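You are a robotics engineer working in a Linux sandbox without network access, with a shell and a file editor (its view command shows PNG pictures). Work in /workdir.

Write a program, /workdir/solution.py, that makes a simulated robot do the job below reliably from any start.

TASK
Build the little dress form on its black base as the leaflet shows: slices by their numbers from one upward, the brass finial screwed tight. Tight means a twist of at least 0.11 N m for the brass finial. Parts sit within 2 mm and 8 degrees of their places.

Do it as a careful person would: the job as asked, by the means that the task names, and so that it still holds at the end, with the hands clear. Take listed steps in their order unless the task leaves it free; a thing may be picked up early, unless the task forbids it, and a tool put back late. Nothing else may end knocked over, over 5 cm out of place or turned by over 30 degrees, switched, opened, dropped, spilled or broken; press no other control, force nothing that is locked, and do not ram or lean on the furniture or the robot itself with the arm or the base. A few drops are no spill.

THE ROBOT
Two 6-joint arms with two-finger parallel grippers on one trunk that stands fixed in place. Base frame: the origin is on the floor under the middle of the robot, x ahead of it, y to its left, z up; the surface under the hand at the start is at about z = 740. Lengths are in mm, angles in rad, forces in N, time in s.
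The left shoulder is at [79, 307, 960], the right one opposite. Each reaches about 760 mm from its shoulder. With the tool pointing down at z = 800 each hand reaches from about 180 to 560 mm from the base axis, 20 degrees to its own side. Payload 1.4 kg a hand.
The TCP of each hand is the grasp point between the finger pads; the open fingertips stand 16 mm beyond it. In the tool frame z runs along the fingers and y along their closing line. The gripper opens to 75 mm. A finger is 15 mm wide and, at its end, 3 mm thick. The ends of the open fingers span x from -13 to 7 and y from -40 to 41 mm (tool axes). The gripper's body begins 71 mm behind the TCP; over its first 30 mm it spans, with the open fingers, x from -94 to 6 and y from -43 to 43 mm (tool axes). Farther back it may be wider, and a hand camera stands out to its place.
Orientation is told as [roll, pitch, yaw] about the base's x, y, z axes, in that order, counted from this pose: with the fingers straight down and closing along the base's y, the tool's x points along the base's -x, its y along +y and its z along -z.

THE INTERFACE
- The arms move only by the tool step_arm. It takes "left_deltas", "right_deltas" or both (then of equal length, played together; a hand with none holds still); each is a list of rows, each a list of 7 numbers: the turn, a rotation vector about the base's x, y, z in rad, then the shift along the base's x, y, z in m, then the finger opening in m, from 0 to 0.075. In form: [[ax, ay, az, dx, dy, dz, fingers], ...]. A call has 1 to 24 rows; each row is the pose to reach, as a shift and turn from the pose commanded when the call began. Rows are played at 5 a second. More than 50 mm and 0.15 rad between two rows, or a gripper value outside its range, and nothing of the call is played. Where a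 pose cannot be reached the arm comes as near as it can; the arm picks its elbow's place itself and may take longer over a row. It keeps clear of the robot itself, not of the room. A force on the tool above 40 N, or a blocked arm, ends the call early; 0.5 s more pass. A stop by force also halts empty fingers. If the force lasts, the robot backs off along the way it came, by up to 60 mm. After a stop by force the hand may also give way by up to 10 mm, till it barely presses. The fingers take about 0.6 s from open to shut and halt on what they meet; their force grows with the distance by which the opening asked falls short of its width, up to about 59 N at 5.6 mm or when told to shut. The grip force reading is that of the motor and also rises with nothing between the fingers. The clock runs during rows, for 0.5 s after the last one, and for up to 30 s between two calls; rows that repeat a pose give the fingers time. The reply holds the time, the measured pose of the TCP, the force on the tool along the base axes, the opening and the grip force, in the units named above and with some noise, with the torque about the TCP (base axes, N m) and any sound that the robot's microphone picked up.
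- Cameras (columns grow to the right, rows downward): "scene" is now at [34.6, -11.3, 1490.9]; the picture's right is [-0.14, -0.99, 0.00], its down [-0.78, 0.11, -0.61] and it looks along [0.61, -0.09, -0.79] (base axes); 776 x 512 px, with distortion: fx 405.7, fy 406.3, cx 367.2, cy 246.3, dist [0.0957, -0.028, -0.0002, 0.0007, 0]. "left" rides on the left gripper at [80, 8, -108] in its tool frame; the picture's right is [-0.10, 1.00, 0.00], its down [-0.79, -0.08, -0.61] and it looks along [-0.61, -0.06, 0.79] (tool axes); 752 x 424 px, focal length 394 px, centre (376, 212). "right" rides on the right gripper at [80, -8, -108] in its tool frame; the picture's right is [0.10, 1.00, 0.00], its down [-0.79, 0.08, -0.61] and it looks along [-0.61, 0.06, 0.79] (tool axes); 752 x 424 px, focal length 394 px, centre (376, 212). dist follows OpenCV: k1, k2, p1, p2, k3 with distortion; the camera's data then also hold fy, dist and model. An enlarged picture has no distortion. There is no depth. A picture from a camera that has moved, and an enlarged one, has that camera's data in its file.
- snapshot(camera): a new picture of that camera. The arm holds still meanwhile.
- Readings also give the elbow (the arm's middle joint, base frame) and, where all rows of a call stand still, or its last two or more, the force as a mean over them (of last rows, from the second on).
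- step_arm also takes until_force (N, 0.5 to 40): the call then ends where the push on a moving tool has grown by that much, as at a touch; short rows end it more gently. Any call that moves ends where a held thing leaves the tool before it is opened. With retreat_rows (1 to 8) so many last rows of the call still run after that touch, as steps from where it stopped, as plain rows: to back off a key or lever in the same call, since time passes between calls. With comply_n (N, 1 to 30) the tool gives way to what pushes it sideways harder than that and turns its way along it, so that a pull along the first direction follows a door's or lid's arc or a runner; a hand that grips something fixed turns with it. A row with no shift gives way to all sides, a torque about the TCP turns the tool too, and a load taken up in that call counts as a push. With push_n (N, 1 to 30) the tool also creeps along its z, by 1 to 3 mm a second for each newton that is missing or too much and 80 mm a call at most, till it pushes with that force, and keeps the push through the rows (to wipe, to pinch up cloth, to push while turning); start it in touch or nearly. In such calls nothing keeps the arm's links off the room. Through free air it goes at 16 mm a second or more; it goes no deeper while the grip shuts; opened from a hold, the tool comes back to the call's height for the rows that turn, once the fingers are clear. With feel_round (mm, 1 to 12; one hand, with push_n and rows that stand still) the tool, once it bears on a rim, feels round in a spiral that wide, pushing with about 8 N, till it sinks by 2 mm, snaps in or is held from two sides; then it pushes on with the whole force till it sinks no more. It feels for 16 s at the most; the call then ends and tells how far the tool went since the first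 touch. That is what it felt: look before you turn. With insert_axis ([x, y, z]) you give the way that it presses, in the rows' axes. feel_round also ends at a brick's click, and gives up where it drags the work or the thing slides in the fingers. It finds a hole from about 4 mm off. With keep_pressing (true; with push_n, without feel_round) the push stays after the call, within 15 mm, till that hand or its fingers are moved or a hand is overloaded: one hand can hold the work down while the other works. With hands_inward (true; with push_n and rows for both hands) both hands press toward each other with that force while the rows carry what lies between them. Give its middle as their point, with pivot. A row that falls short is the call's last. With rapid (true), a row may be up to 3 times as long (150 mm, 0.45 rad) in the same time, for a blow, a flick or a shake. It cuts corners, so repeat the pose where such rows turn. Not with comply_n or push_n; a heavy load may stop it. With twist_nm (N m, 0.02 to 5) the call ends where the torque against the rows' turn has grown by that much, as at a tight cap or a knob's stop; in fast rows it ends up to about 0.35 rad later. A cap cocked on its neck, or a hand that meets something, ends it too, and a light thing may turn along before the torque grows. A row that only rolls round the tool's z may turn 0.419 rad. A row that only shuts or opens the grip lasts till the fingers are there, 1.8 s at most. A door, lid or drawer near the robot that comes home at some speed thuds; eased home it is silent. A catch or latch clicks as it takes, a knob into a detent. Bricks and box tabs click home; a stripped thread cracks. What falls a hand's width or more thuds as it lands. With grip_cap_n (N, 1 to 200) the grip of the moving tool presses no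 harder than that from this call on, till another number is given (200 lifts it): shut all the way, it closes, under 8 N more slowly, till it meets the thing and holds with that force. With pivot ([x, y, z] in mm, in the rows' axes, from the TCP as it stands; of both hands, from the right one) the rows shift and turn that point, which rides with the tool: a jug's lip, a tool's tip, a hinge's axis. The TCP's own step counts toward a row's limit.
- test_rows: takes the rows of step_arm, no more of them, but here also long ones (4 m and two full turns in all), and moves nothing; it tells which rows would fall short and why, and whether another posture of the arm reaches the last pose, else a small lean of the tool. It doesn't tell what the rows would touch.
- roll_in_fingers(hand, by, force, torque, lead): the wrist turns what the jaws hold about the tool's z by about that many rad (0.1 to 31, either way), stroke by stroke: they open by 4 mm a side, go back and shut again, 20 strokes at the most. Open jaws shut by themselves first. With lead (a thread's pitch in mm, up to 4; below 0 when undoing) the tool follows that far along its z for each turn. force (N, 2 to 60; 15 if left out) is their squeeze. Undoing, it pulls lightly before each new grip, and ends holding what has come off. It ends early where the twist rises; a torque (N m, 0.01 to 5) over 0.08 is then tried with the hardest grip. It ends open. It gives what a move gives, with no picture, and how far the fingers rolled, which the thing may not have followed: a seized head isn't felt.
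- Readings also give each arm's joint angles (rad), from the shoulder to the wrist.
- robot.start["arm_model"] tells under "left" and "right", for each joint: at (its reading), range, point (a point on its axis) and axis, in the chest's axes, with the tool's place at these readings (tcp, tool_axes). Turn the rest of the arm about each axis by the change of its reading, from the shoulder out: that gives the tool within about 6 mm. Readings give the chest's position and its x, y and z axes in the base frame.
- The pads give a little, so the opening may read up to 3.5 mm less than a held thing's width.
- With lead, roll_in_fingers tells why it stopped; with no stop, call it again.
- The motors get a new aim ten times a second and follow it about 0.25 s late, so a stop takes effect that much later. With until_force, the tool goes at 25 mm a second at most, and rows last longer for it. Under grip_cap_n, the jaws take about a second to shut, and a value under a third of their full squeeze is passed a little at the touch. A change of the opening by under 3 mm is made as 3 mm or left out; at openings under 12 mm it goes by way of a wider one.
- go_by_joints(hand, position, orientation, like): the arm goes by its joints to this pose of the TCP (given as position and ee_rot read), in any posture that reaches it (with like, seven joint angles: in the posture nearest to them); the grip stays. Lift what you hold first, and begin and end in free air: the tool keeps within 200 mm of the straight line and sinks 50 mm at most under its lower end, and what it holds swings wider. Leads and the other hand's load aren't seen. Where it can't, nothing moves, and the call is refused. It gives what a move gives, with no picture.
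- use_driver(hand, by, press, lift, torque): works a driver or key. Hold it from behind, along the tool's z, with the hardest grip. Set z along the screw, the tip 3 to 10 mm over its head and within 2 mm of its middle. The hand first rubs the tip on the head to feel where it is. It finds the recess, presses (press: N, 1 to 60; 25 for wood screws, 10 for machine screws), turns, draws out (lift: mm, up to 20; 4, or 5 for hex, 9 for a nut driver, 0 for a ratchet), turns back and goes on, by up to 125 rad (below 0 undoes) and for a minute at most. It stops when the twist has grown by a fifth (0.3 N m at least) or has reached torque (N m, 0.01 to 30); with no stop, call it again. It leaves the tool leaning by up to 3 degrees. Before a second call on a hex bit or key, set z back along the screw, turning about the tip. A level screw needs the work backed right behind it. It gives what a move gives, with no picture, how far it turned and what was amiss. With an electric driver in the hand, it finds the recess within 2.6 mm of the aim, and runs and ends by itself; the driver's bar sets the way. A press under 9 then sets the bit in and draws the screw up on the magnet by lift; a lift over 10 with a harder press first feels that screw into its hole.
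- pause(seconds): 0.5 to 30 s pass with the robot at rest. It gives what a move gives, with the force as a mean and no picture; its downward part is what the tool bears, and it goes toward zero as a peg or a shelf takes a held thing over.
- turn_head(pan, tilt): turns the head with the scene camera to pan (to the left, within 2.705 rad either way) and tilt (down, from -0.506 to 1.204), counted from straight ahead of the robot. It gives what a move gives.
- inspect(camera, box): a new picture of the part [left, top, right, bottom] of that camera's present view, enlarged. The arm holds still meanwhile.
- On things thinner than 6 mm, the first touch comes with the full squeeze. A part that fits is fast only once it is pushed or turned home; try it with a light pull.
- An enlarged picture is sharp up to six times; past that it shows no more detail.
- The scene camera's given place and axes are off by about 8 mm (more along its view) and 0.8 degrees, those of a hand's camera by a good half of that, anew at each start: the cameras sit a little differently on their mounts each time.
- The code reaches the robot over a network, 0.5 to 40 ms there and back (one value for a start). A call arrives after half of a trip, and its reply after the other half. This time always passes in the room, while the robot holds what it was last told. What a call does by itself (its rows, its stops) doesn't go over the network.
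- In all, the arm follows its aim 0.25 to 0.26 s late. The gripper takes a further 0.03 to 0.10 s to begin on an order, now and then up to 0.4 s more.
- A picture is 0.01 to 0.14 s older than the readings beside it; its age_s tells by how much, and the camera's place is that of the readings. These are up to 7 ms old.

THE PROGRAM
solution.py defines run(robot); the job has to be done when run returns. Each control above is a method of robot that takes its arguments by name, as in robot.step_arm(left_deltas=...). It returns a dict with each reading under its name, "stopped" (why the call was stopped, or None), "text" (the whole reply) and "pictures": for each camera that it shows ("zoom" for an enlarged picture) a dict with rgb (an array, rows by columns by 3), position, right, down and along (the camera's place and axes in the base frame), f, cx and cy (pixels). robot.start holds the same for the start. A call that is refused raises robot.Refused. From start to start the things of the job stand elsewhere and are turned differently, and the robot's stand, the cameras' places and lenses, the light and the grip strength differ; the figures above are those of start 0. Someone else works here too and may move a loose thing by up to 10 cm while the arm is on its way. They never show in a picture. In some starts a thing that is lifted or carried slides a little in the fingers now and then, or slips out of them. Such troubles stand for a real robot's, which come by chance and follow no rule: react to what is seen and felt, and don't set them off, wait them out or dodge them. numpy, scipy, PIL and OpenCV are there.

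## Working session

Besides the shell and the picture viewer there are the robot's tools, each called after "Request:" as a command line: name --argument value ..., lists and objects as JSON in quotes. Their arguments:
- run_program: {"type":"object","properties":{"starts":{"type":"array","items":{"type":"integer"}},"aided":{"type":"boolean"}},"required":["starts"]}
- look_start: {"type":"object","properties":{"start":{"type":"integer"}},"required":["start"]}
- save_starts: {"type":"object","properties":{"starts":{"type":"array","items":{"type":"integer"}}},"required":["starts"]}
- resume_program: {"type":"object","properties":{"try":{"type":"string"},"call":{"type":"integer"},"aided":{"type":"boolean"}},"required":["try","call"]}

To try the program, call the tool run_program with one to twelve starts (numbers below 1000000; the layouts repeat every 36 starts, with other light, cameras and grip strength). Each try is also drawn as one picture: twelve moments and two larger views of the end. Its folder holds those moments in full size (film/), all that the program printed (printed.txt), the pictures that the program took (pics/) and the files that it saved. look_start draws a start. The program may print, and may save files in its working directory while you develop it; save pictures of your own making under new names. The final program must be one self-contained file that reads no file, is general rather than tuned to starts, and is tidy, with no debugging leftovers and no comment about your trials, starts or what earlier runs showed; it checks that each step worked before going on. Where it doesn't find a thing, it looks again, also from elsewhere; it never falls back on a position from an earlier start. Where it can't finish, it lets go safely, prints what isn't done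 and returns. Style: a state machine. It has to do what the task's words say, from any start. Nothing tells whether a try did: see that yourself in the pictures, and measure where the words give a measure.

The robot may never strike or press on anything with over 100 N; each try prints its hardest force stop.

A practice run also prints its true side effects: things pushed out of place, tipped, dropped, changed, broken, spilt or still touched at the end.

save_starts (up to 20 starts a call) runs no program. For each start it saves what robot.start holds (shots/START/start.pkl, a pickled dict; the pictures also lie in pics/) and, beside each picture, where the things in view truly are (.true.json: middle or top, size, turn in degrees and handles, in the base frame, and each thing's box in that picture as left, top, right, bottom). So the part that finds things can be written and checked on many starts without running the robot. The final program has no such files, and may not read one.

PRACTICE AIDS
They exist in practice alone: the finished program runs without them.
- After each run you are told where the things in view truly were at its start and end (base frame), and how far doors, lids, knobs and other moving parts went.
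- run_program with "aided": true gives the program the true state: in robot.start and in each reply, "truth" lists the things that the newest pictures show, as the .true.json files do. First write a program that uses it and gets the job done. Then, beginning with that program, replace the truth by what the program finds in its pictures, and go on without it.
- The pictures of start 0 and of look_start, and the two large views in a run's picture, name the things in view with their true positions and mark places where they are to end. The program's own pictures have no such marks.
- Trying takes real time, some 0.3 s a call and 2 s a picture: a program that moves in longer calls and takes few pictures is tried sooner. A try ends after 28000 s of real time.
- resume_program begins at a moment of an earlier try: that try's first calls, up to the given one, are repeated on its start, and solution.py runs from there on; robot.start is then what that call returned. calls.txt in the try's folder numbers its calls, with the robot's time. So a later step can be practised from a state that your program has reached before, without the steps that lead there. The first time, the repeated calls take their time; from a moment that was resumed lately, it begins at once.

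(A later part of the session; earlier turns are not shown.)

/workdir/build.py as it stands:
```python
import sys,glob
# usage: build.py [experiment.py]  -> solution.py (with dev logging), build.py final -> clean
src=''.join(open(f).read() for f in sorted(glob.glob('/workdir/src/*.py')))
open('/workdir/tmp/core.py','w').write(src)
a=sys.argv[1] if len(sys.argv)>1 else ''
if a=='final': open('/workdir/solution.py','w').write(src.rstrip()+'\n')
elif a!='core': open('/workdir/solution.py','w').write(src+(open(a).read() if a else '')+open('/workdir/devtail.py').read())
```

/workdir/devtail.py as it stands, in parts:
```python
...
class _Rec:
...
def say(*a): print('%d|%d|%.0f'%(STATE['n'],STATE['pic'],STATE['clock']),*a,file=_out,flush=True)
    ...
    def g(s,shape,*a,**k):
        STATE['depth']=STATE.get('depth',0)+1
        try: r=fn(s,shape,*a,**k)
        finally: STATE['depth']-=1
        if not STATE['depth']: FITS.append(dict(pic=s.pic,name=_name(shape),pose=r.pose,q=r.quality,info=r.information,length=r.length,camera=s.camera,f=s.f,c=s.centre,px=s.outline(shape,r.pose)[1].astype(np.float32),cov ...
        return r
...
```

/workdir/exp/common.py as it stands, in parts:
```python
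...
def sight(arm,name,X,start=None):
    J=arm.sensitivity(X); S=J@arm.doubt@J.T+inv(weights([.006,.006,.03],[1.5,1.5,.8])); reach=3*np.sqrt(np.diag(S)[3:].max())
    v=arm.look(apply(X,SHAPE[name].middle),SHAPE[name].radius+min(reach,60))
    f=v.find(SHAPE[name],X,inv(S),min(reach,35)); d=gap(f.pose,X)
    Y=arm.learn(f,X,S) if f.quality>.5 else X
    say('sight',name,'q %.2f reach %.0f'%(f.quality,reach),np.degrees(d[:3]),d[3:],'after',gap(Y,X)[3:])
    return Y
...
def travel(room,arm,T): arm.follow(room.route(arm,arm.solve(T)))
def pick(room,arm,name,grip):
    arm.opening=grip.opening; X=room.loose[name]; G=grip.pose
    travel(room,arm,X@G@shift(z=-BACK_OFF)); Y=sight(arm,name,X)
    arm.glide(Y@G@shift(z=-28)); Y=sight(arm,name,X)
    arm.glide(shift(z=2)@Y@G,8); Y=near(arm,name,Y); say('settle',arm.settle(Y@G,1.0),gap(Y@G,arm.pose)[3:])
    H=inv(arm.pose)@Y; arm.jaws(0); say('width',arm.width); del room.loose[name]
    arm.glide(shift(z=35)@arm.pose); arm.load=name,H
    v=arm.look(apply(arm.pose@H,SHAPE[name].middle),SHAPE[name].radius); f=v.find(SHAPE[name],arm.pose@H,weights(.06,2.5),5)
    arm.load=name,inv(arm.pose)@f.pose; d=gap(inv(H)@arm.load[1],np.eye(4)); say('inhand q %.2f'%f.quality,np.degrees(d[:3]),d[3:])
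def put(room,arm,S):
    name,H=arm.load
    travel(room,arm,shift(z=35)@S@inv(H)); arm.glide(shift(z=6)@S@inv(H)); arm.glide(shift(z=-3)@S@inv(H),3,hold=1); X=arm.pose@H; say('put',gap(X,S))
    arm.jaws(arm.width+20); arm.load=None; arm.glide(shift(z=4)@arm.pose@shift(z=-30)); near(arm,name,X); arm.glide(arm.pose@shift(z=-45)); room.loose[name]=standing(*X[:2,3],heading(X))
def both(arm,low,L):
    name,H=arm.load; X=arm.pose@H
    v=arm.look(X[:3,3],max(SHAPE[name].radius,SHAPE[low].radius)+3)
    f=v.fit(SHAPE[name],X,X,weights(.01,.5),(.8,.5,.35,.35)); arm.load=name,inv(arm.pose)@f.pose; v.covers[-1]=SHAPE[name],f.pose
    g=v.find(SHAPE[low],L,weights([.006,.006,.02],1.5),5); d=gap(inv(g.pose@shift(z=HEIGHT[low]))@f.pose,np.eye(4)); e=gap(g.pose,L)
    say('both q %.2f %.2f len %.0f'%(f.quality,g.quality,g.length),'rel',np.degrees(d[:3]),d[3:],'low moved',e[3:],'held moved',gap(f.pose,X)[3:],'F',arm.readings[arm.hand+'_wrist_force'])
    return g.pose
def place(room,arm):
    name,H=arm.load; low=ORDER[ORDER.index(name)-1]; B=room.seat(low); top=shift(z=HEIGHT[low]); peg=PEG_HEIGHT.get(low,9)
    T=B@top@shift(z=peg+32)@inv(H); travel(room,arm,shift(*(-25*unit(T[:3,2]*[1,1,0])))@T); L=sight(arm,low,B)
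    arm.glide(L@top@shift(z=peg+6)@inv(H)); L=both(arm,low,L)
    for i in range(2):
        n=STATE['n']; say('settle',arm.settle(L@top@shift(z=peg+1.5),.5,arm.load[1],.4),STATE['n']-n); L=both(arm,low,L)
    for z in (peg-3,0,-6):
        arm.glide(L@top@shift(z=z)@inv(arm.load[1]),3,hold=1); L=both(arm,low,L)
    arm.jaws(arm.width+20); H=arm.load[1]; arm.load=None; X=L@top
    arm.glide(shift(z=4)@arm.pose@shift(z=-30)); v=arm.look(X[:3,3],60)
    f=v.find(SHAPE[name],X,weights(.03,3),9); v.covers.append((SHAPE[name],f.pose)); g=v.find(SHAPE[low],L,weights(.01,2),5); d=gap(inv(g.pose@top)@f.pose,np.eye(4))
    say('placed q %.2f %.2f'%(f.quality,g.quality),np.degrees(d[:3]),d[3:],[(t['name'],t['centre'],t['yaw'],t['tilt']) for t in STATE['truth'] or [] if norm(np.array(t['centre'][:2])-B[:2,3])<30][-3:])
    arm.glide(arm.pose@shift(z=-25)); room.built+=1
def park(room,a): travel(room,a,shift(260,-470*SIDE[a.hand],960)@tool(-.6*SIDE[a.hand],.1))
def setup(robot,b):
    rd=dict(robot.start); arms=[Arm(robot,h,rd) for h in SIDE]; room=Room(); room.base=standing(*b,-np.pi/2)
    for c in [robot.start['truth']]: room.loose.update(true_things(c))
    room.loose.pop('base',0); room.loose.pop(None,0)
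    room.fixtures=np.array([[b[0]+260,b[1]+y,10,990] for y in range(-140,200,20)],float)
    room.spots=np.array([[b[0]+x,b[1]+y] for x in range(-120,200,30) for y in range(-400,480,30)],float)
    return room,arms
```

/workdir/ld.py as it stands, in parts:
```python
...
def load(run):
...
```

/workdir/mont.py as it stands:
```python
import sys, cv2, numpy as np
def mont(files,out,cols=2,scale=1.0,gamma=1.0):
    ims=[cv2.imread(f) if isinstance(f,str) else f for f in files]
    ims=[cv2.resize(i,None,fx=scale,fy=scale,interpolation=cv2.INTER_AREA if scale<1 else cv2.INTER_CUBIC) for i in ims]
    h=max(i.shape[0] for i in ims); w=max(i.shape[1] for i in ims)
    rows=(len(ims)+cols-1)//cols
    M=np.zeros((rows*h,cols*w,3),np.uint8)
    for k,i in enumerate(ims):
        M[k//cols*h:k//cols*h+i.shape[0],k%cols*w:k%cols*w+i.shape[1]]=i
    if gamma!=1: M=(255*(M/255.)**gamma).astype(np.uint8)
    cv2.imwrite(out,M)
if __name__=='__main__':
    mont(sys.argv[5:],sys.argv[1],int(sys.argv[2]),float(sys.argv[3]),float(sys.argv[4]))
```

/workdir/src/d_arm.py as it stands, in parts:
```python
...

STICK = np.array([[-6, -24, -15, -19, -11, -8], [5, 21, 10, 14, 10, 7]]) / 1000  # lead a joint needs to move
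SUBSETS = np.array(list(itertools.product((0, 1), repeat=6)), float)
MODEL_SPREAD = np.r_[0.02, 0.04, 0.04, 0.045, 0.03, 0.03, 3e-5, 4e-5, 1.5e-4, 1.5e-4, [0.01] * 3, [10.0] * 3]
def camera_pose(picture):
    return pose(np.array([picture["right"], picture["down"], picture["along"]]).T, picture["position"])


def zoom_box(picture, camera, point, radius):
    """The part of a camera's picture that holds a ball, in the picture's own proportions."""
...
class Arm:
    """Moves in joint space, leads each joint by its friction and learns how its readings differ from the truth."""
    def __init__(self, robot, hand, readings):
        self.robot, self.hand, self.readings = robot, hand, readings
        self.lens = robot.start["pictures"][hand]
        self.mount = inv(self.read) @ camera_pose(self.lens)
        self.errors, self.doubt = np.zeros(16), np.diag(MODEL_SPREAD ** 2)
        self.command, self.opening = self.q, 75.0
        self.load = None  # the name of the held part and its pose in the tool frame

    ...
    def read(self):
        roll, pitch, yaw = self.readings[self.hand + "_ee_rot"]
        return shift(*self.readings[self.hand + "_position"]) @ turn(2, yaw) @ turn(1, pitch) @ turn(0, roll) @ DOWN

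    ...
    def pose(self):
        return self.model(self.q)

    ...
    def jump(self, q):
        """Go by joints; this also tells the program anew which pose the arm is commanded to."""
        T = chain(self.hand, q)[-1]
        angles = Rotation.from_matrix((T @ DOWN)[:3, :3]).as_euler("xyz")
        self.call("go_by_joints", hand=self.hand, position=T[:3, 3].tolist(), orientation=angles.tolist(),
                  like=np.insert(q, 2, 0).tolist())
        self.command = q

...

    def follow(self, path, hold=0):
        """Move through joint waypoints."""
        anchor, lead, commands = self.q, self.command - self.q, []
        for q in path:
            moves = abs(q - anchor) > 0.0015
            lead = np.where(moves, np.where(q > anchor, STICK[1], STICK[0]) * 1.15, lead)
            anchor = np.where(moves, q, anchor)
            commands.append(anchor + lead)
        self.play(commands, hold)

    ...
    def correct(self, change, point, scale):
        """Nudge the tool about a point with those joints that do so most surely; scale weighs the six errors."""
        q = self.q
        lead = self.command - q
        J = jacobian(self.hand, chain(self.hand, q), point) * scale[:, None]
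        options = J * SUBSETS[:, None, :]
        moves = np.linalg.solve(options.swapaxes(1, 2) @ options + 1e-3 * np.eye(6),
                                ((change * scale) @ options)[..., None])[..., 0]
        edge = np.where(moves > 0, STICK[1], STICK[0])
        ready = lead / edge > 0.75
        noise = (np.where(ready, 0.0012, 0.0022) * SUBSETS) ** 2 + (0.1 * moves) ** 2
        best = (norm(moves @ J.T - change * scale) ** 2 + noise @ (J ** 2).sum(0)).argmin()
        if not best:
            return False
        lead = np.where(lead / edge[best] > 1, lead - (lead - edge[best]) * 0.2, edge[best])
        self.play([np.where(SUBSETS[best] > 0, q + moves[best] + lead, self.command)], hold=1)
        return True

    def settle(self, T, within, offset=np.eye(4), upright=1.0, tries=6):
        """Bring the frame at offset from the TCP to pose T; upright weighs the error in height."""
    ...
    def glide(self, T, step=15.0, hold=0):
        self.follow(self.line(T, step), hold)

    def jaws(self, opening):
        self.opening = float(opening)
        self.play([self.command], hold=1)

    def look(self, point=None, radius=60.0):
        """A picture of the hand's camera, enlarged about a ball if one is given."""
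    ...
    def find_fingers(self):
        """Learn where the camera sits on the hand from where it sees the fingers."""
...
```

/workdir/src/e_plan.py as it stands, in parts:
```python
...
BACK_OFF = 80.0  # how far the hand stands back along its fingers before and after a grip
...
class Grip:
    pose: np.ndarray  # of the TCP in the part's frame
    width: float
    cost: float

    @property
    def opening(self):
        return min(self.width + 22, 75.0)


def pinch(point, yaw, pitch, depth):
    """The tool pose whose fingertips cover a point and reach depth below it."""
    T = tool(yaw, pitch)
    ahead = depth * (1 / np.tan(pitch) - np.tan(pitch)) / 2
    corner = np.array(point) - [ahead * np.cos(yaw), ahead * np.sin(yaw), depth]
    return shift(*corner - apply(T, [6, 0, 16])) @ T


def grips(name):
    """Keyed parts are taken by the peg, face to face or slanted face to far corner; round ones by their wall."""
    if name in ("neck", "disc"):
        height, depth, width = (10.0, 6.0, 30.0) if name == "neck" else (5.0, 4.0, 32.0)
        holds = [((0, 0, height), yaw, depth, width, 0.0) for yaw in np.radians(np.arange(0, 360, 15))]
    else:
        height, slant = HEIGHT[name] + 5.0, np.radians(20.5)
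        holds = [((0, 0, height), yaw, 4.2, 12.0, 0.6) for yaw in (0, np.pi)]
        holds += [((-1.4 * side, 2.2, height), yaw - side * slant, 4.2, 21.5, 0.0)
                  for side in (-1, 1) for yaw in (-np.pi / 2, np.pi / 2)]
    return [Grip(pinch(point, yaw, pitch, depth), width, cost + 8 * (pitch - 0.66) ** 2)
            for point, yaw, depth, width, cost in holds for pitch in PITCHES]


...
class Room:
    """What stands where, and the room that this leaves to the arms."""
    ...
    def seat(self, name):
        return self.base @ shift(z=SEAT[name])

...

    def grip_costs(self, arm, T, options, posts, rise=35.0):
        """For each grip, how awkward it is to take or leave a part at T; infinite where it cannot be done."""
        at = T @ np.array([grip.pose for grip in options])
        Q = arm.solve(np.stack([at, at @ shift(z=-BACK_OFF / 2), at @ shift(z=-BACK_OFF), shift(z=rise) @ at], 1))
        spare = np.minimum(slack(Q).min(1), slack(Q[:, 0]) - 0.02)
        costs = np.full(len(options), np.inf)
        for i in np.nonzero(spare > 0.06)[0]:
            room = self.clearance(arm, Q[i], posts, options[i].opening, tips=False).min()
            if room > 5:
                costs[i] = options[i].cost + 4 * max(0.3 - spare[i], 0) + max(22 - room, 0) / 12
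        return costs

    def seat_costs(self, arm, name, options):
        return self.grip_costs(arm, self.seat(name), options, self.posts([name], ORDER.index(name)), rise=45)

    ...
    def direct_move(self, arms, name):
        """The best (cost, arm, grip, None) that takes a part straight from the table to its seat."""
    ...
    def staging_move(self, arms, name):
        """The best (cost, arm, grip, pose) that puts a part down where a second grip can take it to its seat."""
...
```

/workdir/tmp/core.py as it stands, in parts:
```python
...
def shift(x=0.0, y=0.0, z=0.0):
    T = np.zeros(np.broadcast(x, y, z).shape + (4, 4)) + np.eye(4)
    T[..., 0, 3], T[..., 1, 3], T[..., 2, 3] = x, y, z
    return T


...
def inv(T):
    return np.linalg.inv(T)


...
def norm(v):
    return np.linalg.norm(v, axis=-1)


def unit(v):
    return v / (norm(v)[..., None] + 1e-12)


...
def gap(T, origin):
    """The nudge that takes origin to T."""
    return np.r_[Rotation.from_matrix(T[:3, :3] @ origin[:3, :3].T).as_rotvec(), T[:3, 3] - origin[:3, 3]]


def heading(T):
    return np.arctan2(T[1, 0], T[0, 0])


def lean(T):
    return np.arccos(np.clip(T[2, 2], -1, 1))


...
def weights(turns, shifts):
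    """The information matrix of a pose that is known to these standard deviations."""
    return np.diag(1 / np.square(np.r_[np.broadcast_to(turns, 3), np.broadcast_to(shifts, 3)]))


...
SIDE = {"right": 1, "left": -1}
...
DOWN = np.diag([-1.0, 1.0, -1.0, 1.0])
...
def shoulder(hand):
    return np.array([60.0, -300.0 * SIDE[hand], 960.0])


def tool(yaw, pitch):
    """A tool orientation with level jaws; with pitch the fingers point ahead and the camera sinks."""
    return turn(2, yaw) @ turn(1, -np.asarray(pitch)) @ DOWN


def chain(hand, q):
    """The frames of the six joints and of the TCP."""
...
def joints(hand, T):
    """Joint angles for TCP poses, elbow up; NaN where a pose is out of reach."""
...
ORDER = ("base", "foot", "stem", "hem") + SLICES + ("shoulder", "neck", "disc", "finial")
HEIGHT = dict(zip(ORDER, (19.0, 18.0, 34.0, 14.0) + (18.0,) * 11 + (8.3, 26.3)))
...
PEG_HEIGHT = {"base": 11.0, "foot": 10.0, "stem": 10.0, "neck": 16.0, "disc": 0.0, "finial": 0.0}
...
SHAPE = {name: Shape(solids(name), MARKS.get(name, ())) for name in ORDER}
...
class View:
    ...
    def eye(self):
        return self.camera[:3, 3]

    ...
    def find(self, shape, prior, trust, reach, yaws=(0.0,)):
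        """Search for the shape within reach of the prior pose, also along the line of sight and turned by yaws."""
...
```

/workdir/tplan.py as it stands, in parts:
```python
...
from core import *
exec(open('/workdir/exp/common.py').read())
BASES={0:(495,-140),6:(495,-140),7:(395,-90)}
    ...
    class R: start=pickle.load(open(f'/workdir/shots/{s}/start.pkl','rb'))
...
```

```bash
cd /workdir; python3 - <<'E'
s=open('src/d_arm.py').read()
s=s.replace("""STICK = np.array([[-6, -24, -15, -19, -11, -8], [5, 21, 10, 14, 10, 7]]) / 1000  # lead a joint needs to move
""","""FRICTION = np.array([[-6.5, 0, -20, -23, -14, -12], [6, 0, 13, 19, 14, 12]]) / 1000  # lead that moves a joint down, up
JUMPINESS = np.array([1.2, 1.5, 2.5, 4.0, 3.0, 3.5]) / 1000
""")
s=s.replace("""    def follow(self, path, hold=0):
""","""    def friction(self, q):
        \"\"\"The leads that move each joint down and up; the shoulder's grow with the weight on it.\"\"\"
        reach = norm(chain(self.hand, q)[5][:2, 3] - shoulder(self.hand)[:2])
        return FRICTION + np.outer([-0.002 - 6.5e-5 * reach, 0.008 + 3.5e-5 * reach], np.eye(6)[1])

    def follow(self, path, hold=0):
""")
s=s.replace("""            lead = np.where(moves, np.where(q > anchor, STICK[1], STICK[0]) * 1.15, lead)
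""","""            down, up = self.friction(q) * 1.1
            lead = np.where(moves, np.where(q > anchor, up, down), lead)
""")
s=s.replace("""        edge = np.where(moves > 0, STICK[1], STICK[0])
        ready = lead / edge > 0.75
        noise = (np.where(ready, 0.0012, 0.0022) * SUBSETS) ** 2 + (0.1 * moves) ** 2
""","""        down, up = self.friction(q) * 0.9
        edge = np.where(moves > 0, up, down)
        noise = (np.where(lead / edge > 0.75, 0.55, 0.8) * JUMPINESS * SUBSETS) ** 2 + (0.1 * moves) ** 2
""")
open('src/d_arm.py','w').write(s)
s=open('src/e_plan.py').read()
s=s.replace("""    width: float
    cost: float

    @property
    def opening(self):
        return min(self.width + 22, 75.0)
""","""    width: float
    opening: float
    cost: float
""")
s=s.replace("Grip(pinch(point, yaw, pitch, depth), width, cost","Grip(pinch(point, yaw, pitch, depth), width, width + spare, cost")
s=s.replace("""    if name in ("neck", "disc"):
        height, depth""","""    spare = 11.0 if name == "stem" else 18.0
    if name in ("neck", "disc"):
        height, depth""")
s=s.replace("yaw, 4.2, 12.0","yaw, 3.8, 12.0").replace("side * slant, 4.2,","side * slant, 3.8,")
s=s.replace("""def grip_costs(self, arm, T, options, posts, rise=35.0):""","""def grip_costs(self, arm, T, options, posts, back=BACK_OFF, rise=35.0):""").replace("at @ shift(z=-BACK_OFF / 2), at @ shift(z=-BACK_OFF),","at @ shift(z=-back / 2), at @ shift(z=-back),").replace("ORDER.index(name)), rise=45)","ORDER.index(name)), 40, 42)")
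open('src/e_plan.py','w').write(s)
s=open('exp/common.py').read()
a=s.index('def place('); b=s.index('def park(')
s=s[:a]+'''def rel(arm,low,L): return gap(arm.pose@arm.load[1],L@shift(z=HEIGHT[low]))
def align(arm,low,L,z,tol=.6,n=9,free_yaw=False):
    for i in range(n):
        L=both(arm,low,L); e=np.array([0,0,0,0,0,z])-rel(arm,low,L)
        if free_yaw: e[2]=0
        sc=np.array([30,30,22,1,1,.35]); err=norm(e*sc)
        if err<tol+.05*i or not arm.correct(e,(arm.pose@arm.load[1])[:3,3],sc): break
    return L
def place(room,arm):
    name,H=arm.load; low=ORDER[ORDER.index(name)-1]; B=room.seat(low); top=shift(z=HEIGHT[low]); peg=PEG_HEIGHT.get(low,9)
    T=B@top@shift(z=peg+28)@inv(H); travel(room,arm,shift(*(-20*unit(T[:3,2]*[1,1,0])))@T); L=sight(arm,low,B)
    arm.glide(L@top@shift(z=peg+4)@inv(H),10,hold=1)
    for attempt in range(4):
        L=align(arm,low,L,peg+2)
        arm.glide(L@top@shift(z=peg-5)@inv(arm.load[1]),3,hold=1); L=both(arm,low,L)
        if rel(arm,low,L)[5]<peg-2: break
        say('STUCK'); arm.glide(L@top@shift(z=peg+3)@inv(arm.load[1]),3,hold=1)
    arm.glide(shift(z=-1.5-rel(arm,low,L)[5])@arm.pose,3,hold=1); L=both(arm,low,L)
    arm.jaws(arm.width+14); H=arm.load[1]; arm.load=None; X=L@top
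    arm.glide(shift(z=6)@arm.pose@shift(z=-30)); v=arm.look(X[:3,3],55)
    f=v.find(SHAPE[name],X,weights(.03,3),9); v.covers.append((SHAPE[name],f.pose)); g=v.find(SHAPE[low],f.pose@inv(top),weights(.01,2),5); d=gap(inv(g.pose@top)@f.pose,np.eye(4))
    say('placed q %.2f %.2f'%(f.quality,g.quality),np.degrees(d[:3]),d[3:],[(t['name'],t['centre'],t['yaw'],t['tilt']) for t in STATE['truth'] or [] if norm(np.array(t['centre'][:2])-B[:2,3])<30][-1:])
    room.built+=1
def do(room,arms,name):
    while name in room.loose:
        m=room.direct_move(arms,name) or room.staging_move(arms,name); a=m[1]
        say('=====',name,a.hand,np.degrees(heading(m[2].pose@DOWN)),np.degrees(lean(m[2].pose@DOWN)),m[3] is not None)
        if STATE.get('last',a) is not a: park(room,STATE['last'])
        STATE['last']=a; pick(room,a,name,m[2])
        place(room,a) if m[3] is None else put(room,a,m[3])
def dump(room,arms,tag): _pk.dump(([{k:v for k,v in a.__dict__.items() if k in ('mount','errors','doubt','command','opening','load')} for a in arms],room.__dict__),open(f'st_{tag}.pkl','wb')); say('DUMP',tag)
def restore(robot,f):
    import pickle
    A,r=pickle.load(open(f,'rb')); rd=dict(robot.start); rd.setdefault('pictures',{}); robot.start['pictures']=pickle.load(open('/workdir/shots/0/start.pkl','rb'))['pictures']
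    arms=[Arm(robot,h,rd) for h in SIDE]; room=Room(); room.__dict__.update(r)
    for a,d in zip(arms,A): a.__dict__.update(d)
    return room,arms
'''+s[b:]
s=s.replace("say('settle',arm.settle(Y@G,1.0),gap(Y@G,arm.pose)[3:])","n=STATE['n']; say('settle',arm.settle(Y@G,1.2,tries=4),gap(Y@G,arm.pose)[3:],STATE['n']-n)").replace("arm.glide(shift(z=2)@Y@G,8)","arm.glide(shift(z=1)@Y@G,8,hold=1)")
open('exp/common.py','w').write(s)
E
cat > exp/e1.py <<'E'
exec(open('/workdir/exp/common.py').read())
def run(robot):
    room,arms=setup(robot,(495,-140)); R,L=arms
    for a in arms:
        a.jump(joints(a.hand,shift(330,-330*SIDE[a.hand],900)@tool(0,.4))); m=a.mount; say(a.find_fingers(),gap(a.mount,m)[3:]); park(room,a)
    say(list(room.loose))
    for name in ORDER[1:14]: do(room,arms,name); dump(room,arms,name.replace(' ',''))
    m=room.direct_move(arms,'neck'); pick(room,R,'neck',m[2]); dump(room,arms,'neckheld')
    travel(room,R,shift(330,-200,1080)@tool(.9,1.9)); X=R.pose@R.load[1]; say(X)
    p=robot.start['pictures']['scene']; robot.inspect(camera='scene',box=zoom_box(p,camera_pose(p),X[:3,3],40))
E
python3 build.py exp/e1.py; python3 tplan.py | grep '^7'
```

```text
7 foot  right 0.0 yaw 70 pitch 40 0.0s
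7 stem  right 0.6 yaw 110 pitch 28 0.0s
7 hem  right 2.2 yaw 180 pitch 28 0.0s
7 slice 1  right 1.2 yaw 180 pitch 40 0.0s
7 slice 2 STAGE left 0.3 yaw -110 pitch 40 -> [295.  90.]  right 0.0 yaw 70 pitch 40 0.2s
7 slice 3  left 3.1 yaw 70 pitch 56 0.0s
7 slice 4  left 1.0 yaw 110 pitch 46 0.0s
7 slice 5 STAGE right 1.4 yaw -110 pitch 46 -> [295.  90.]  left 0.0 yaw 70 pitch 40 0.4s
7 slice 6  left 0.0 yaw 70 pitch 40 0.0s
7 slice 8  left 0.0 yaw 70 pitch 40 0.0s
7 slice 9  None 0.1s
7 shoulder  None 0.1s
7 neck STAGE right 2.2 yaw 45 pitch 34 -> [ 355. -240.]  left 0.0 yaw 60 pitch 40 0.4s
7 disc  right 1.5 yaw 180 pitch 40 0.1s
```

Request:
run_program --starts '[0]' --aided true

```text
start 0: the program ran to its end; ended at 429 s after 474 calls; force stops 0; side effects: df slice6 is still touched; picture: runs/010_start0/film.png
truly, at the start (base frame, mm): bun foot middle [355.0, 180.0, 754.0], turned 77.0 degrees; turned stem middle [620.0, -130.0, 762.0], turned 95.0 degrees; hem plate middle [651.0, -12.0, 751.0], turned -91.0 degrees; form slice middle [466.0, -406.0, 753.0], turned -106.0 degrees; form slice middle [369.0, -82.0, 753.0], turned -100.0 degrees; form slice middle [365.0, -382.0, 753.0], turned -70.0 degrees; form slice middle [595.0, 202.0, 753.0], turned 13.0 degrees; form slice middle [478.0, -263.0, 753.0], turned -94.0 degrees; form slice middle [569.0, 67.0, 753.0], turned -72.0 degrees; form slice middle [707.0, -431.0, 753.0], turned -52.0 degrees; form slice middle [465.0, 22.0, 753.0], turned -75.0 degrees; form slice middle [366.0, -201.0, 753.0], turned -61.0 degrees; shoulder piece middle [432.0, 330.0, 753.0], turned 111.0 degrees; form neck middle [544.0, -349.0, 757.0], turned 169.0 degrees; neck disc middle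 [564.0, -6.0, 744.0], turned -88.0 degrees; brass finial middle [414.0, -568.0, 750.0], turned 67.0 degrees
truly, at the end (base frame, mm): bun foot middle [495.0, -140.0, 773.0], turned -90.0 degrees; turned stem middle [494.0, -140.0, 799.0], turned -90.0 degrees; hem plate middle [495.0, -140.0, 822.0], turned -90.0 degrees; form slice middle [496.0, -141.0, 838.0], turned -90.0 degrees; form slice middle [497.0, -141.0, 856.0], turned -90.0 degrees; form slice middle [497.0, -142.0, 874.0], turned -90.0 degrees; form slice middle [740.0, -220.0, 754.0], turned -101.0 degrees; form slice middle [495.0, -134.0, 899.0], turned -91.0 degrees; form slice middle [481.0, -135.0, 923.0], turned -80.0 degrees; form slice middle [707.0, -431.0, 753.0], turned -52.0 degrees; form slice middle [465.0, 22.0, 753.0], turned -75.0 degrees; form slice middle [366.0, -201.0, 753.0], turned -61.0 degrees; shoulder piece middle [432.0, 330.0, 753.0], turned 111.0 degrees; form neck middle [544.0, -349.0, 757.0], turned 169.0 degrees; neck disc middle [564.0, -6.0, 744.0], turned -88.0 degrees; form base middle [495.0, -140.0, 755.0], turned -90.0 degrees
CRASH aceback (most recent call last):
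  File "solution.py", line 894, in run
    try: _run(_Rec(robot))
         ~~~~^^^^^^^^^^^^^
  File "solution.py", line 853, in run
    for name in ORDER[1:14]: do(room,arms,name); dump(room,arms,name.replace(' ',''))
                             ~~^^^^^^^^^^^^^^^^
  File "<string>", line 72, in do
  File "<string>", line 61, in place
  File "solution.py", line 617, in jaws
    self.play([self.command], hold=1)
    ~~~~~~~~~^^^^^^^^^^^^^^^^^^^^^^^^
  File "solution.py", line 557, in play
    raise Trouble(f"the {self.hand} arm was stopped: {reply['stopped'] or 'a pose was out of reach'}")
<run_path>.Trouble: the right arm was stopped: a pose was out of reach
```

```bash
cd /workdir; grep -v -e ' both ' -e ' sight ' -e ' near ' $(ls -d runs/* | tail -1)/dev.txt | cut -c1-170
```

```text
2|1|1 True [-6.24 -3.57  4.67]
5|2|6 True [ 3.12  1.43 -2.93]
6|2|9 ['foot', 'stem', 'hem', 'slice 1', 'slice 2', 'slice 3', 'slice 4', 'slice 5', 'slice 6', 'slice 7', 'slice 8', 'slice 9', 'shoulder', 'neck', 'disc', 'finial']
6|2|9 ===== foot right 0.0 40.00000000000001 True
17|5|23 settle 0.7538396215172339 [0.25 0.61 0.27] 4
18|5|24 width 10.6
20|6|25 inhand q 0.72 [ 0.03  0.19 -0.11] [-0.63  0.18 -0.19]
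23|6|31 put [-0.   -0.   -0.   -0.13 -0.87  0.62]
27|7|34 ===== foot right 69.5 40.00000000000001 False
33|10|41 settle 1.011024057248074 [ 0.34  0.65 -0.65] 0
34|10|42 width 20.1
36|11|44 inhand q 0.72 [ 0.14 -0.08 -0.12] [-0.54  0.15 -0.38]
61|23|63 placed q 0.70 0.83 [-0.28  0.22  0.  ] [ 0.39 -0.07  0.26] [('bun foot', [495.0, -140.0, 773.0], -91.0, 0)]
61|23|63 DUMP foot
61|23|63 ===== stem right -69.5 40.00000000000001 True
71|26|74 settle 1.1742449505573527 [-0.47 -0.12 -1.04] 4
72|26|75 width 20.1
74|27|76 inhand q 0.75 [0.01 0.13 0.25] [-0.11  0.05  0.28]
77|27|83 put [ 0.    0.01  0.   -1.54  0.32 -1.15]
81|28|87 ===== stem right 69.5 40.00000000000001 False
90|31|99 settle 0.8736248346929597 [-0.41  0.76  0.11] 2
91|31|100 width 20.1
93|32|102 inhand q 0.73 [-0.25  0.23 -0.11] [ 0.16 -0.91  0.09]
114|42|119 placed q 0.79 0.74 [-0.02 -0.04  0.  ] [-0.14 -0.3  -0.52] [('turned stem', [495.0, -140.0, 799.0], -91.0, 0)]
114|42|119 DUMP stem
114|42|119 ===== hem left 69.5 46.0 False
125|45|135 settle 1.7967541695592844 [-1.21  0.02 -1.26] 4
126|45|136 width 20.1
128|46|138 inhand q 0.75 [0.09 0.28 1.75] [ 0.38  0.59 -0.19]
148|56|151 STUCK
165|64|162 placed q 0.63 0.64 [-0.02 -0.27  0.  ] [0.18 0.77 0.04] [('hem plate', [494.0, -140.0, 822.0], -90.0, 0)]
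165|64|162 DUMP hem
165|64|162 ===== slice 1 right 110.5 34.00000000000001 False
177|67|178 settle 0.889175165966136 [-0.76  0.41  0.07] 4
178|67|180 width 20.1
180|68|181 inhand q 0.88 [-0.11 -0.12 -0.13] [ 0.68 -0.53  0.06]
201|78|196 placed q 0.91 0.64 [-0.03 -0.08  0.04] [ 0.35  0.08 -0.  ] [('form slice', [496.0, -141.0, 838.0], -90.0, 0)]
201|78|196 DUMP slice1
201|78|196 ===== slice 2 right 69.5 34.00000000000001 False
209|81|205 settle 1.1738338614071266 [1.16 0.07 0.04] 2
210|81|206 width 20.1
212|82|208 inhand q 0.88 [-0.   -0.06  0.17] [ 0.42 -0.24  0.27]
229|90|221 placed q 0.84 0.78 [-0.11 -0.01 -0.01] [0.46 0.37 0.16] [('form slice', [497.0, -142.0, 856.0], -90.0, 0)]
229|90|221 DUMP slice2
229|90|221 ===== slice 3 right 110.5 52.0 True
237|93|232 settle 0.7133003292239318 [0.68 0.1  0.17] 1
238|93|233 width 20.1
240|94|234 inhand q 0.88 [-0.1   0.09  0.06] [-0.3  -0.48 -0.03]
244|94|245 put [-0.   -0.01 -0.    2.1  -0.84 -0.22]
248|95|249 ===== slice 3 right 110.5 34.00000000000001 False
255|98|255 settle 0.9507770140511487 [ 0.81 -0.28 -0.4 ] 1
256|98|256 width 20.1
258|99|257 inhand q 0.89 [-0.05  0.01 -0.19] [0.73 0.1  0.43]
287|112|280 placed q 0.74 0.40 [-0.03 -0.1   0.06] [0.18 0.11 0.62] [('form slice', [496.0, -142.0, 874.0], -90.0, 0)]
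287|112|280 DUMP slice3
287|112|280 ===== slice 4 left 0.0 52.0 False
296|115|293 settle 1.0970933785237023 [-0.8   0.16 -0.58] 2
297|115|295 width 10.6
299|116|296 inhand q 0.87 [-0.39 -0.06  0.25] [-0.   -0.51  0.1 ]
323|127|316 STUCK
344|137|328 STUCK
365|147|340 STUCK
386|157|352 STUCK
392|159|358 placed q 0.12 0.27 [ 0.  0. -0.] [-0.11 -0.45 -0.16] [('form slice', [506.0, -146.0, 899.0], -110.0, 17)]
392|159|358 DUMP slice4
392|159|358 ===== slice 5 right 69.5 40.00000000000001 False
401|162|373 settle 1.175260029732633 [-0.14 -0.6  -0.99] 1
402|162|374 width 20.1
404|163|375 inhand q 0.80 [-0.23  0.12  0.2 ] [-0.97 -0.43 -0.05]
422|172|389 STUCK
429|175|394 TEXT heard: thud
447|184|404 placed q 0.19 0.40 [-0.   -0.03  0.  ] [ 0.02 -0.44 -0.93] [('form slice', [496.0, -134.0, 899.0], -91.0, 12)]
447|184|404 DUMP slice5
447|184|404 ===== slice 6 right 69.5 46.0 False
457|187|414 settle 1.4180213160936515 [-0.65 -0.18 -1.22] 4
458|187|415 width 20.1
460|188|416 inhand q 0.90 [ 0.03 -0.05  0.11] [-0.41 -0.19  0.31]
473|194|428 TEXT right hand out of reach, approached as far as the arm can: row 1 (row 1: the arm can't take that pose from this posture; short by 0.0 mm and 0.052 rad)
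474|194|429 Traceback (most recent call last):
  File "solution.py", line 894, in run
    try: _run(_Rec(robot))
         ~~~~^^^^^^^^^^^^^
  File "solution.py", line 853, in run
    for name in ORDER[1:14]: do(room,arms,name); dump(room,arms,name.replace(' ',''))
                             ~~^^^^^^^^^^^^^^^^
  File "<string>", line 72, in do
  File "<string>", line 61, in place
  File "solution.py", line 617, in jaws
    self.play([self.command], hold=1)
    ~~~~~~~~~^^^^^^^^^^^^^^^^^^^^^^^^
  File "solution.py", line 557, in play
    raise Trouble(f"the {self.hand} arm was stopped: {reply['stopped'] or 'a pose was out of reach'}")
<run_path>.Trouble: the right arm was stopped: a pose was out of reach

474|194|429 real 522 cpu 32
```

```bash
cd /workdir; d=runs/010_start0; awk -F'|' '($1>=130&&$1<=165)||($1>=260&&$1<=345)' $d/dev.txt | cut -c1-150 | sed 's/held moved.*//'; python3 show.py 010 112 116 117 120 126 127 c=2
```

```text
130|47|140 sight stem q 0.70 reach 9 [ 0.28 -0.11  0.4 ] [-2.66 -2.32  6.01] after [-1.54 -0.69  0.78]
132|48|142 both q 0.74 0.57 len 325 rel [0.06 0.19 0.02] [-0.26 -3.58 12.19] low moved [ 1.09  1.89 -1.49] 
134|49|143 both q 0.74 0.61 len 331 rel [ 0.3  -0.02  0.36] [-1.15 -0.33 11.05] low moved [ 0.41 -0.32 -0.3 ] 
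136|50|144 both q 0.73 0.61 len 329 rel [ 0.25 -0.38  0.76] [-0.87 -0.49 11.08] low moved [ 0.15 -0.13  0.05] 
138|51|145 both q 0.73 0.61 len 329 rel [ 0.29 -0.41  0.8 ] [-0.96 -0.43 11.18] low moved [-0.03  0.09 -0.08] 
140|52|146 both q 0.73 0.65 len 344 rel [ 0.48 -0.59  0.78] [ 0.08  0.75 13.27] low moved [-0.01 -0.21 -0.03] 
142|53|147 both q 0.74 0.61 len 344 rel [ 0.66 -0.25 -0.09] [-0.67  0.99 13.21] low moved [-0.35 -0.65 -0.27] 
144|54|148 both q 0.75 0.63 len 340 rel [ 0.61 -0.16 -0.13] [-0.75  0.98 12.46] low moved [-0.19 -0.22  0.07] 
146|55|149 both q 0.73 0.62 len 340 rel [ 0.5  -0.17 -0.74] [-0.21  0.55 12.16] low moved [-0.12  0.1  -0.05] 
148|56|151 both q 0.74 0.61 len 311 rel [ 0.64 -0.53 -0.32] [0.8  1.23 9.38] low moved [-1.84 -1.82 -0.27] 
148|56|151 STUCK
150|57|152 both q 0.76 0.59 len 308 rel [-0.37  0.22  0.15] [-1.4  -1.25  9.65] low moved [0.05 0.06 0.31] 
152|58|153 both q 0.76 0.64 len 309 rel [-0.51  0.27  0.17] [-1.33 -1.18  9.67] low moved [0.18 0.06 0.11] 
154|59|154 both q 0.75 0.63 len 309 rel [-0.5   0.26  0.18] [-0.9  -0.79 10.27] low moved [ 0.2  -0.08  0.38] 
156|60|155 both q 0.75 0.60 len 317 rel [-0.42  0.22  0.14] [-0.58 -0.65 11.05] low moved [-0.23 -0.14 -0.09] 
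158|61|156 both q 0.75 0.64 len 333 rel [-0.33  0.17  0.02] [ 0.14  0.   12.86] low moved [ 0.14  0.14 -0.14] 
160|62|157 both q 0.73 0.61 len 306 rel [ 0.62 -0.62  0.08] [1.44 2.6  7.81] low moved [-0.75 -0.09 -0.31] 
162|63|159 both q 0.72 0.65 len 210 rel [ 0.59 -0.68 -0.08] [ 1.73  2.9  -0.49] low moved [-0.06  0.1  -0.22] 
165|64|162 placed q 0.63 0.64 [-0.02 -0.27  0.  ] [0.18 0.77 0.04] [('hem plate', [494.0, -140.0, 822.0], -90.0, 0)]
165|64|162 DUMP hem
165|64|162 ===== slice 1 right 110.5 34.00000000000001 False
261|100|264 sight slice 2 q 0.89 reach 5 [-0.01 -0.05 -0.27] [ 0.68 -2.63 -0.68] after [ 0.67 -2.24 -0.35]
263|101|266 both q 0.84 0.87 len 191 rel [-0.48 -0.23  0.43] [-0.76 -4.73  9.92] low moved [ 1.91 -0.26  0.48] 
265|102|267 both q 0.83 0.86 len 183 rel [0.01 0.05 0.42] [-0.43 -0.71 10.94] low moved [-0.35  0.07  0.49] 
267|103|268 both q 0.82 0.84 len 185 rel [0.01 0.11 0.51] [-0.56  0.63 10.72] low moved [0.18 0.02 0.02] 
269|104|269 both q 0.82 0.88 len 180 rel [-0.02  0.01  0.41] [ 0.35  1.15 10.84] low moved [-0.08 -0.02  0.08] 
271|105|270 both q 0.83 0.85 len 177 rel [0.38 0.44 0.04] [-0.74  3.33 11.84] low moved [-0.21 -0.    0.89] 
273|106|271 both q 0.83 0.87 len 183 rel [-0.09  0.61 -0.41] [-0.54  1.24  9.18] low moved [-0.25  0.32  0.3 ] 
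275|107|272 both q 0.83 0.88 len 183 rel [-0.02  0.63 -0.44] [-0.35  0.86  9.65] low moved [ 0.2  -0.16  0.04] 
277|108|273 both q 0.83 0.88 len 180 rel [ 0.24  0.71 -0.59] [-0.33  1.05 12.2 ] low moved [ 0.05 -0.26 -0.27] 
279|109|274 both q 0.82 0.88 len 180 rel [ 0.24  0.7  -0.63] [-0.22  0.97 12.19] low moved [-0.02  0.01  0.02] 
282|110|276 both q 0.81 0.85 len 197 rel [-0.14  0.05  0.01] [ 0.57 -0.44  4.99] low moved [-1.15  1.46 -1.07] 
284|111|277 both q 0.80 0.60 len 225 rel [ 0.08  0.43 -0.43] [ 0.51 -0.26  0.62] low moved [ 0.24  0.08 -0.34] 
287|112|280 placed q 0.74 0.40 [-0.03 -0.1   0.06] [0.18 0.11 0.62] [('form slice', [496.0, -142.0, 874.0], -90.0, 0)]
287|112|280 DUMP slice3
287|112|280 ===== slice 4 left 0.0 52.0 False
290|113|288 sight slice 4 q 0.92 reach 12 [ 0.31 -0.65  2.84] [-5.85  2.04  4.01] after [-0.91  0.59  0.29]
292|114|290 sight slice 4 q 0.93 reach 6 [ 0.21 -0.16  1.36] [-0.59  1.91  0.82] after [-0.26  1.34  0.39]
294|115|292 near slice 4 q 0.90 [-0.07  0.08 -0.14] [ 0.37 -1.79  0.51]
296|115|293 settle 1.0970933785237023 [-0.8   0.16 -0.58] 2
297|115|295 width 10.6
299|116|296 inhand q 0.87 [-0.39 -0.06  0.25] [-0.   -0.51  0.1 ]
302|117|303 sight slice 3 q 0.45 reach 9 [ 0.27  0.64 -1.07] [-6.33  0.96 -0.09] after [0. 0. 0.]
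304|118|305 both q 0.77 0.31 len 194 rel [ 0.83 -0.99 -0.81] [ 5.2   7.82 15.89] low moved [-4.85  0.72  1.37] 
306|119|306 both q 0.74 0.27 len 163 rel [-0.77  0.01 -0.89] [ 0.29  3.44 11.84] low moved [-1.46 -0.48  0.64] 
308|120|307 both q 0.74 0.33 len 154 rel [-1.64  0.48 -0.58] [-4.15 -0.47  6.1 ] low moved [ 0.63 -2.15  2.13] 
310|121|308 both q 0.73 0.38 len 145 rel [-1.21  0.46 -1.26] [-0.37 -4.15  7.5 ] low moved [ 0.3   0.46 -0.33] 
312|122|309 both q 0.74 0.54 len 203 rel [ 0.64 -0.6  -1.57] [ 3.01  2.33 22.36] low moved [ 0.03 -0.31 -1.62] 
314|123|310 both q 0.75 0.39 len 172 rel [-0.25  0.65 -1.71] [ 0.16  0.61 14.17] low moved [-0.74  0.4  -2.34] 
316|124|311 both q 0.75 0.35 len 146 rel [-0.7   0.93 -1.69] [-0.43 -0.25  9.56] low moved [ 0.12  0.12 -0.55] 
318|125|312 both q 0.76 0.38 len 179 rel [-0.76  1.05 -1.74] [ 2.13 -1.26 15.33] low moved [ 0.78  2.63 -3.19] 
320|126|313 both q 0.72 0.42 len 172 rel [-1.07  1.72 -0.95] [ 1.91 -0.51 13.51] low moved [-0.14  1.06 -1.76] 
323|127|316 both q 0.74 0.42 len 166 rel [ 1.37 -1.32  0.41] [ 1.67 -0.2  13.16] low moved [ 2.9  -0.24  1.96] 
323|127|316 STUCK
325|128|317 both q 0.76 0.39 len 171 rel [ 0.05 -0.01 -0.28] [ 1.48  0.11 14.05] low moved [-0.6   1.55 -2.81] 
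327|129|318 both q 0.78 0.44 len 171 rel [-0.46  0.14 -0.14] [ 1.26  0.38 14.06] low moved [-0.12 -0.03 -0.16] 
329|130|319 both q 0.77 0.38 len 168 rel [-0.55 -0.65 -0.76] [ 2.6   0.42 12.75] low moved [-0.56 -0.83  0.97] 
331|131|320 both q 0.77 0.35 len 169 rel [-0.23 -0.6  -1.33] [ 1.6  0.1 13.8] low moved [0.21 0.28 1.16] 
333|132|321 both q 0.77 0.37 len 170 rel [-0.21 -0.61 -1.47] [ 1.12  0.05 14.15] low moved [ 0.28 -0.21 -0.33] 
335|133|322 both q 0.77 0.41 len 168 rel [-0.6  -0.43 -1.38] [ 1.81  0.2  13.62] low moved [-0.56  0.86 -2.07] 
337|134|323 both q 0.76 0.36 len 167 rel [-0.6  -0.43 -1.38] [ 1.83  0.19 13.61] low moved [ 0.32  0.14 -0.08] 
339|135|324 both q 0.77 0.42 len 168 rel [-0.49 -0.57 -1.13] [ 2.    0.42 13.21] low moved [ 0.34 -0.6   0.15] 
341|136|325 both q 0.76 0.36 len 173 rel [-0.42 -0.59 -1.02] [ 0.78  0.23 14.34] low moved [ 0.21 -0.36  1.37] 
344|137|328 both q 0.77 0.35 len 163 rel [ 0.23 -1.51 -0.69] [ 3.93 -0.15 12.42] low moved [-0.12 -1.11  2.46] 
344|137|328 STUCK
```

```bash
cd /workdir && ls && wc -l src/*.py exp/*.py
```

```text
__pycache__
arm.py
ba.py
build.py
dev.py
devtail.py
exp
fba.py
jlog.py
kerr.py
kfit.py
kin.py
ld.py
mont.py
ov.py
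pics
rep.py
runs
shots
show.py
shp.py
solution.py
src
start0
t1.py
tmp
tplan.py
tr.py
vis.py
  161 src/a_geometry.py
  131 src/b_shapes.py
  139 src/c_view.py
  209 src/d_arm.py
  206 src/e_plan.py
   87 exp/common.py
   10 exp/e1.py
  943 total
```

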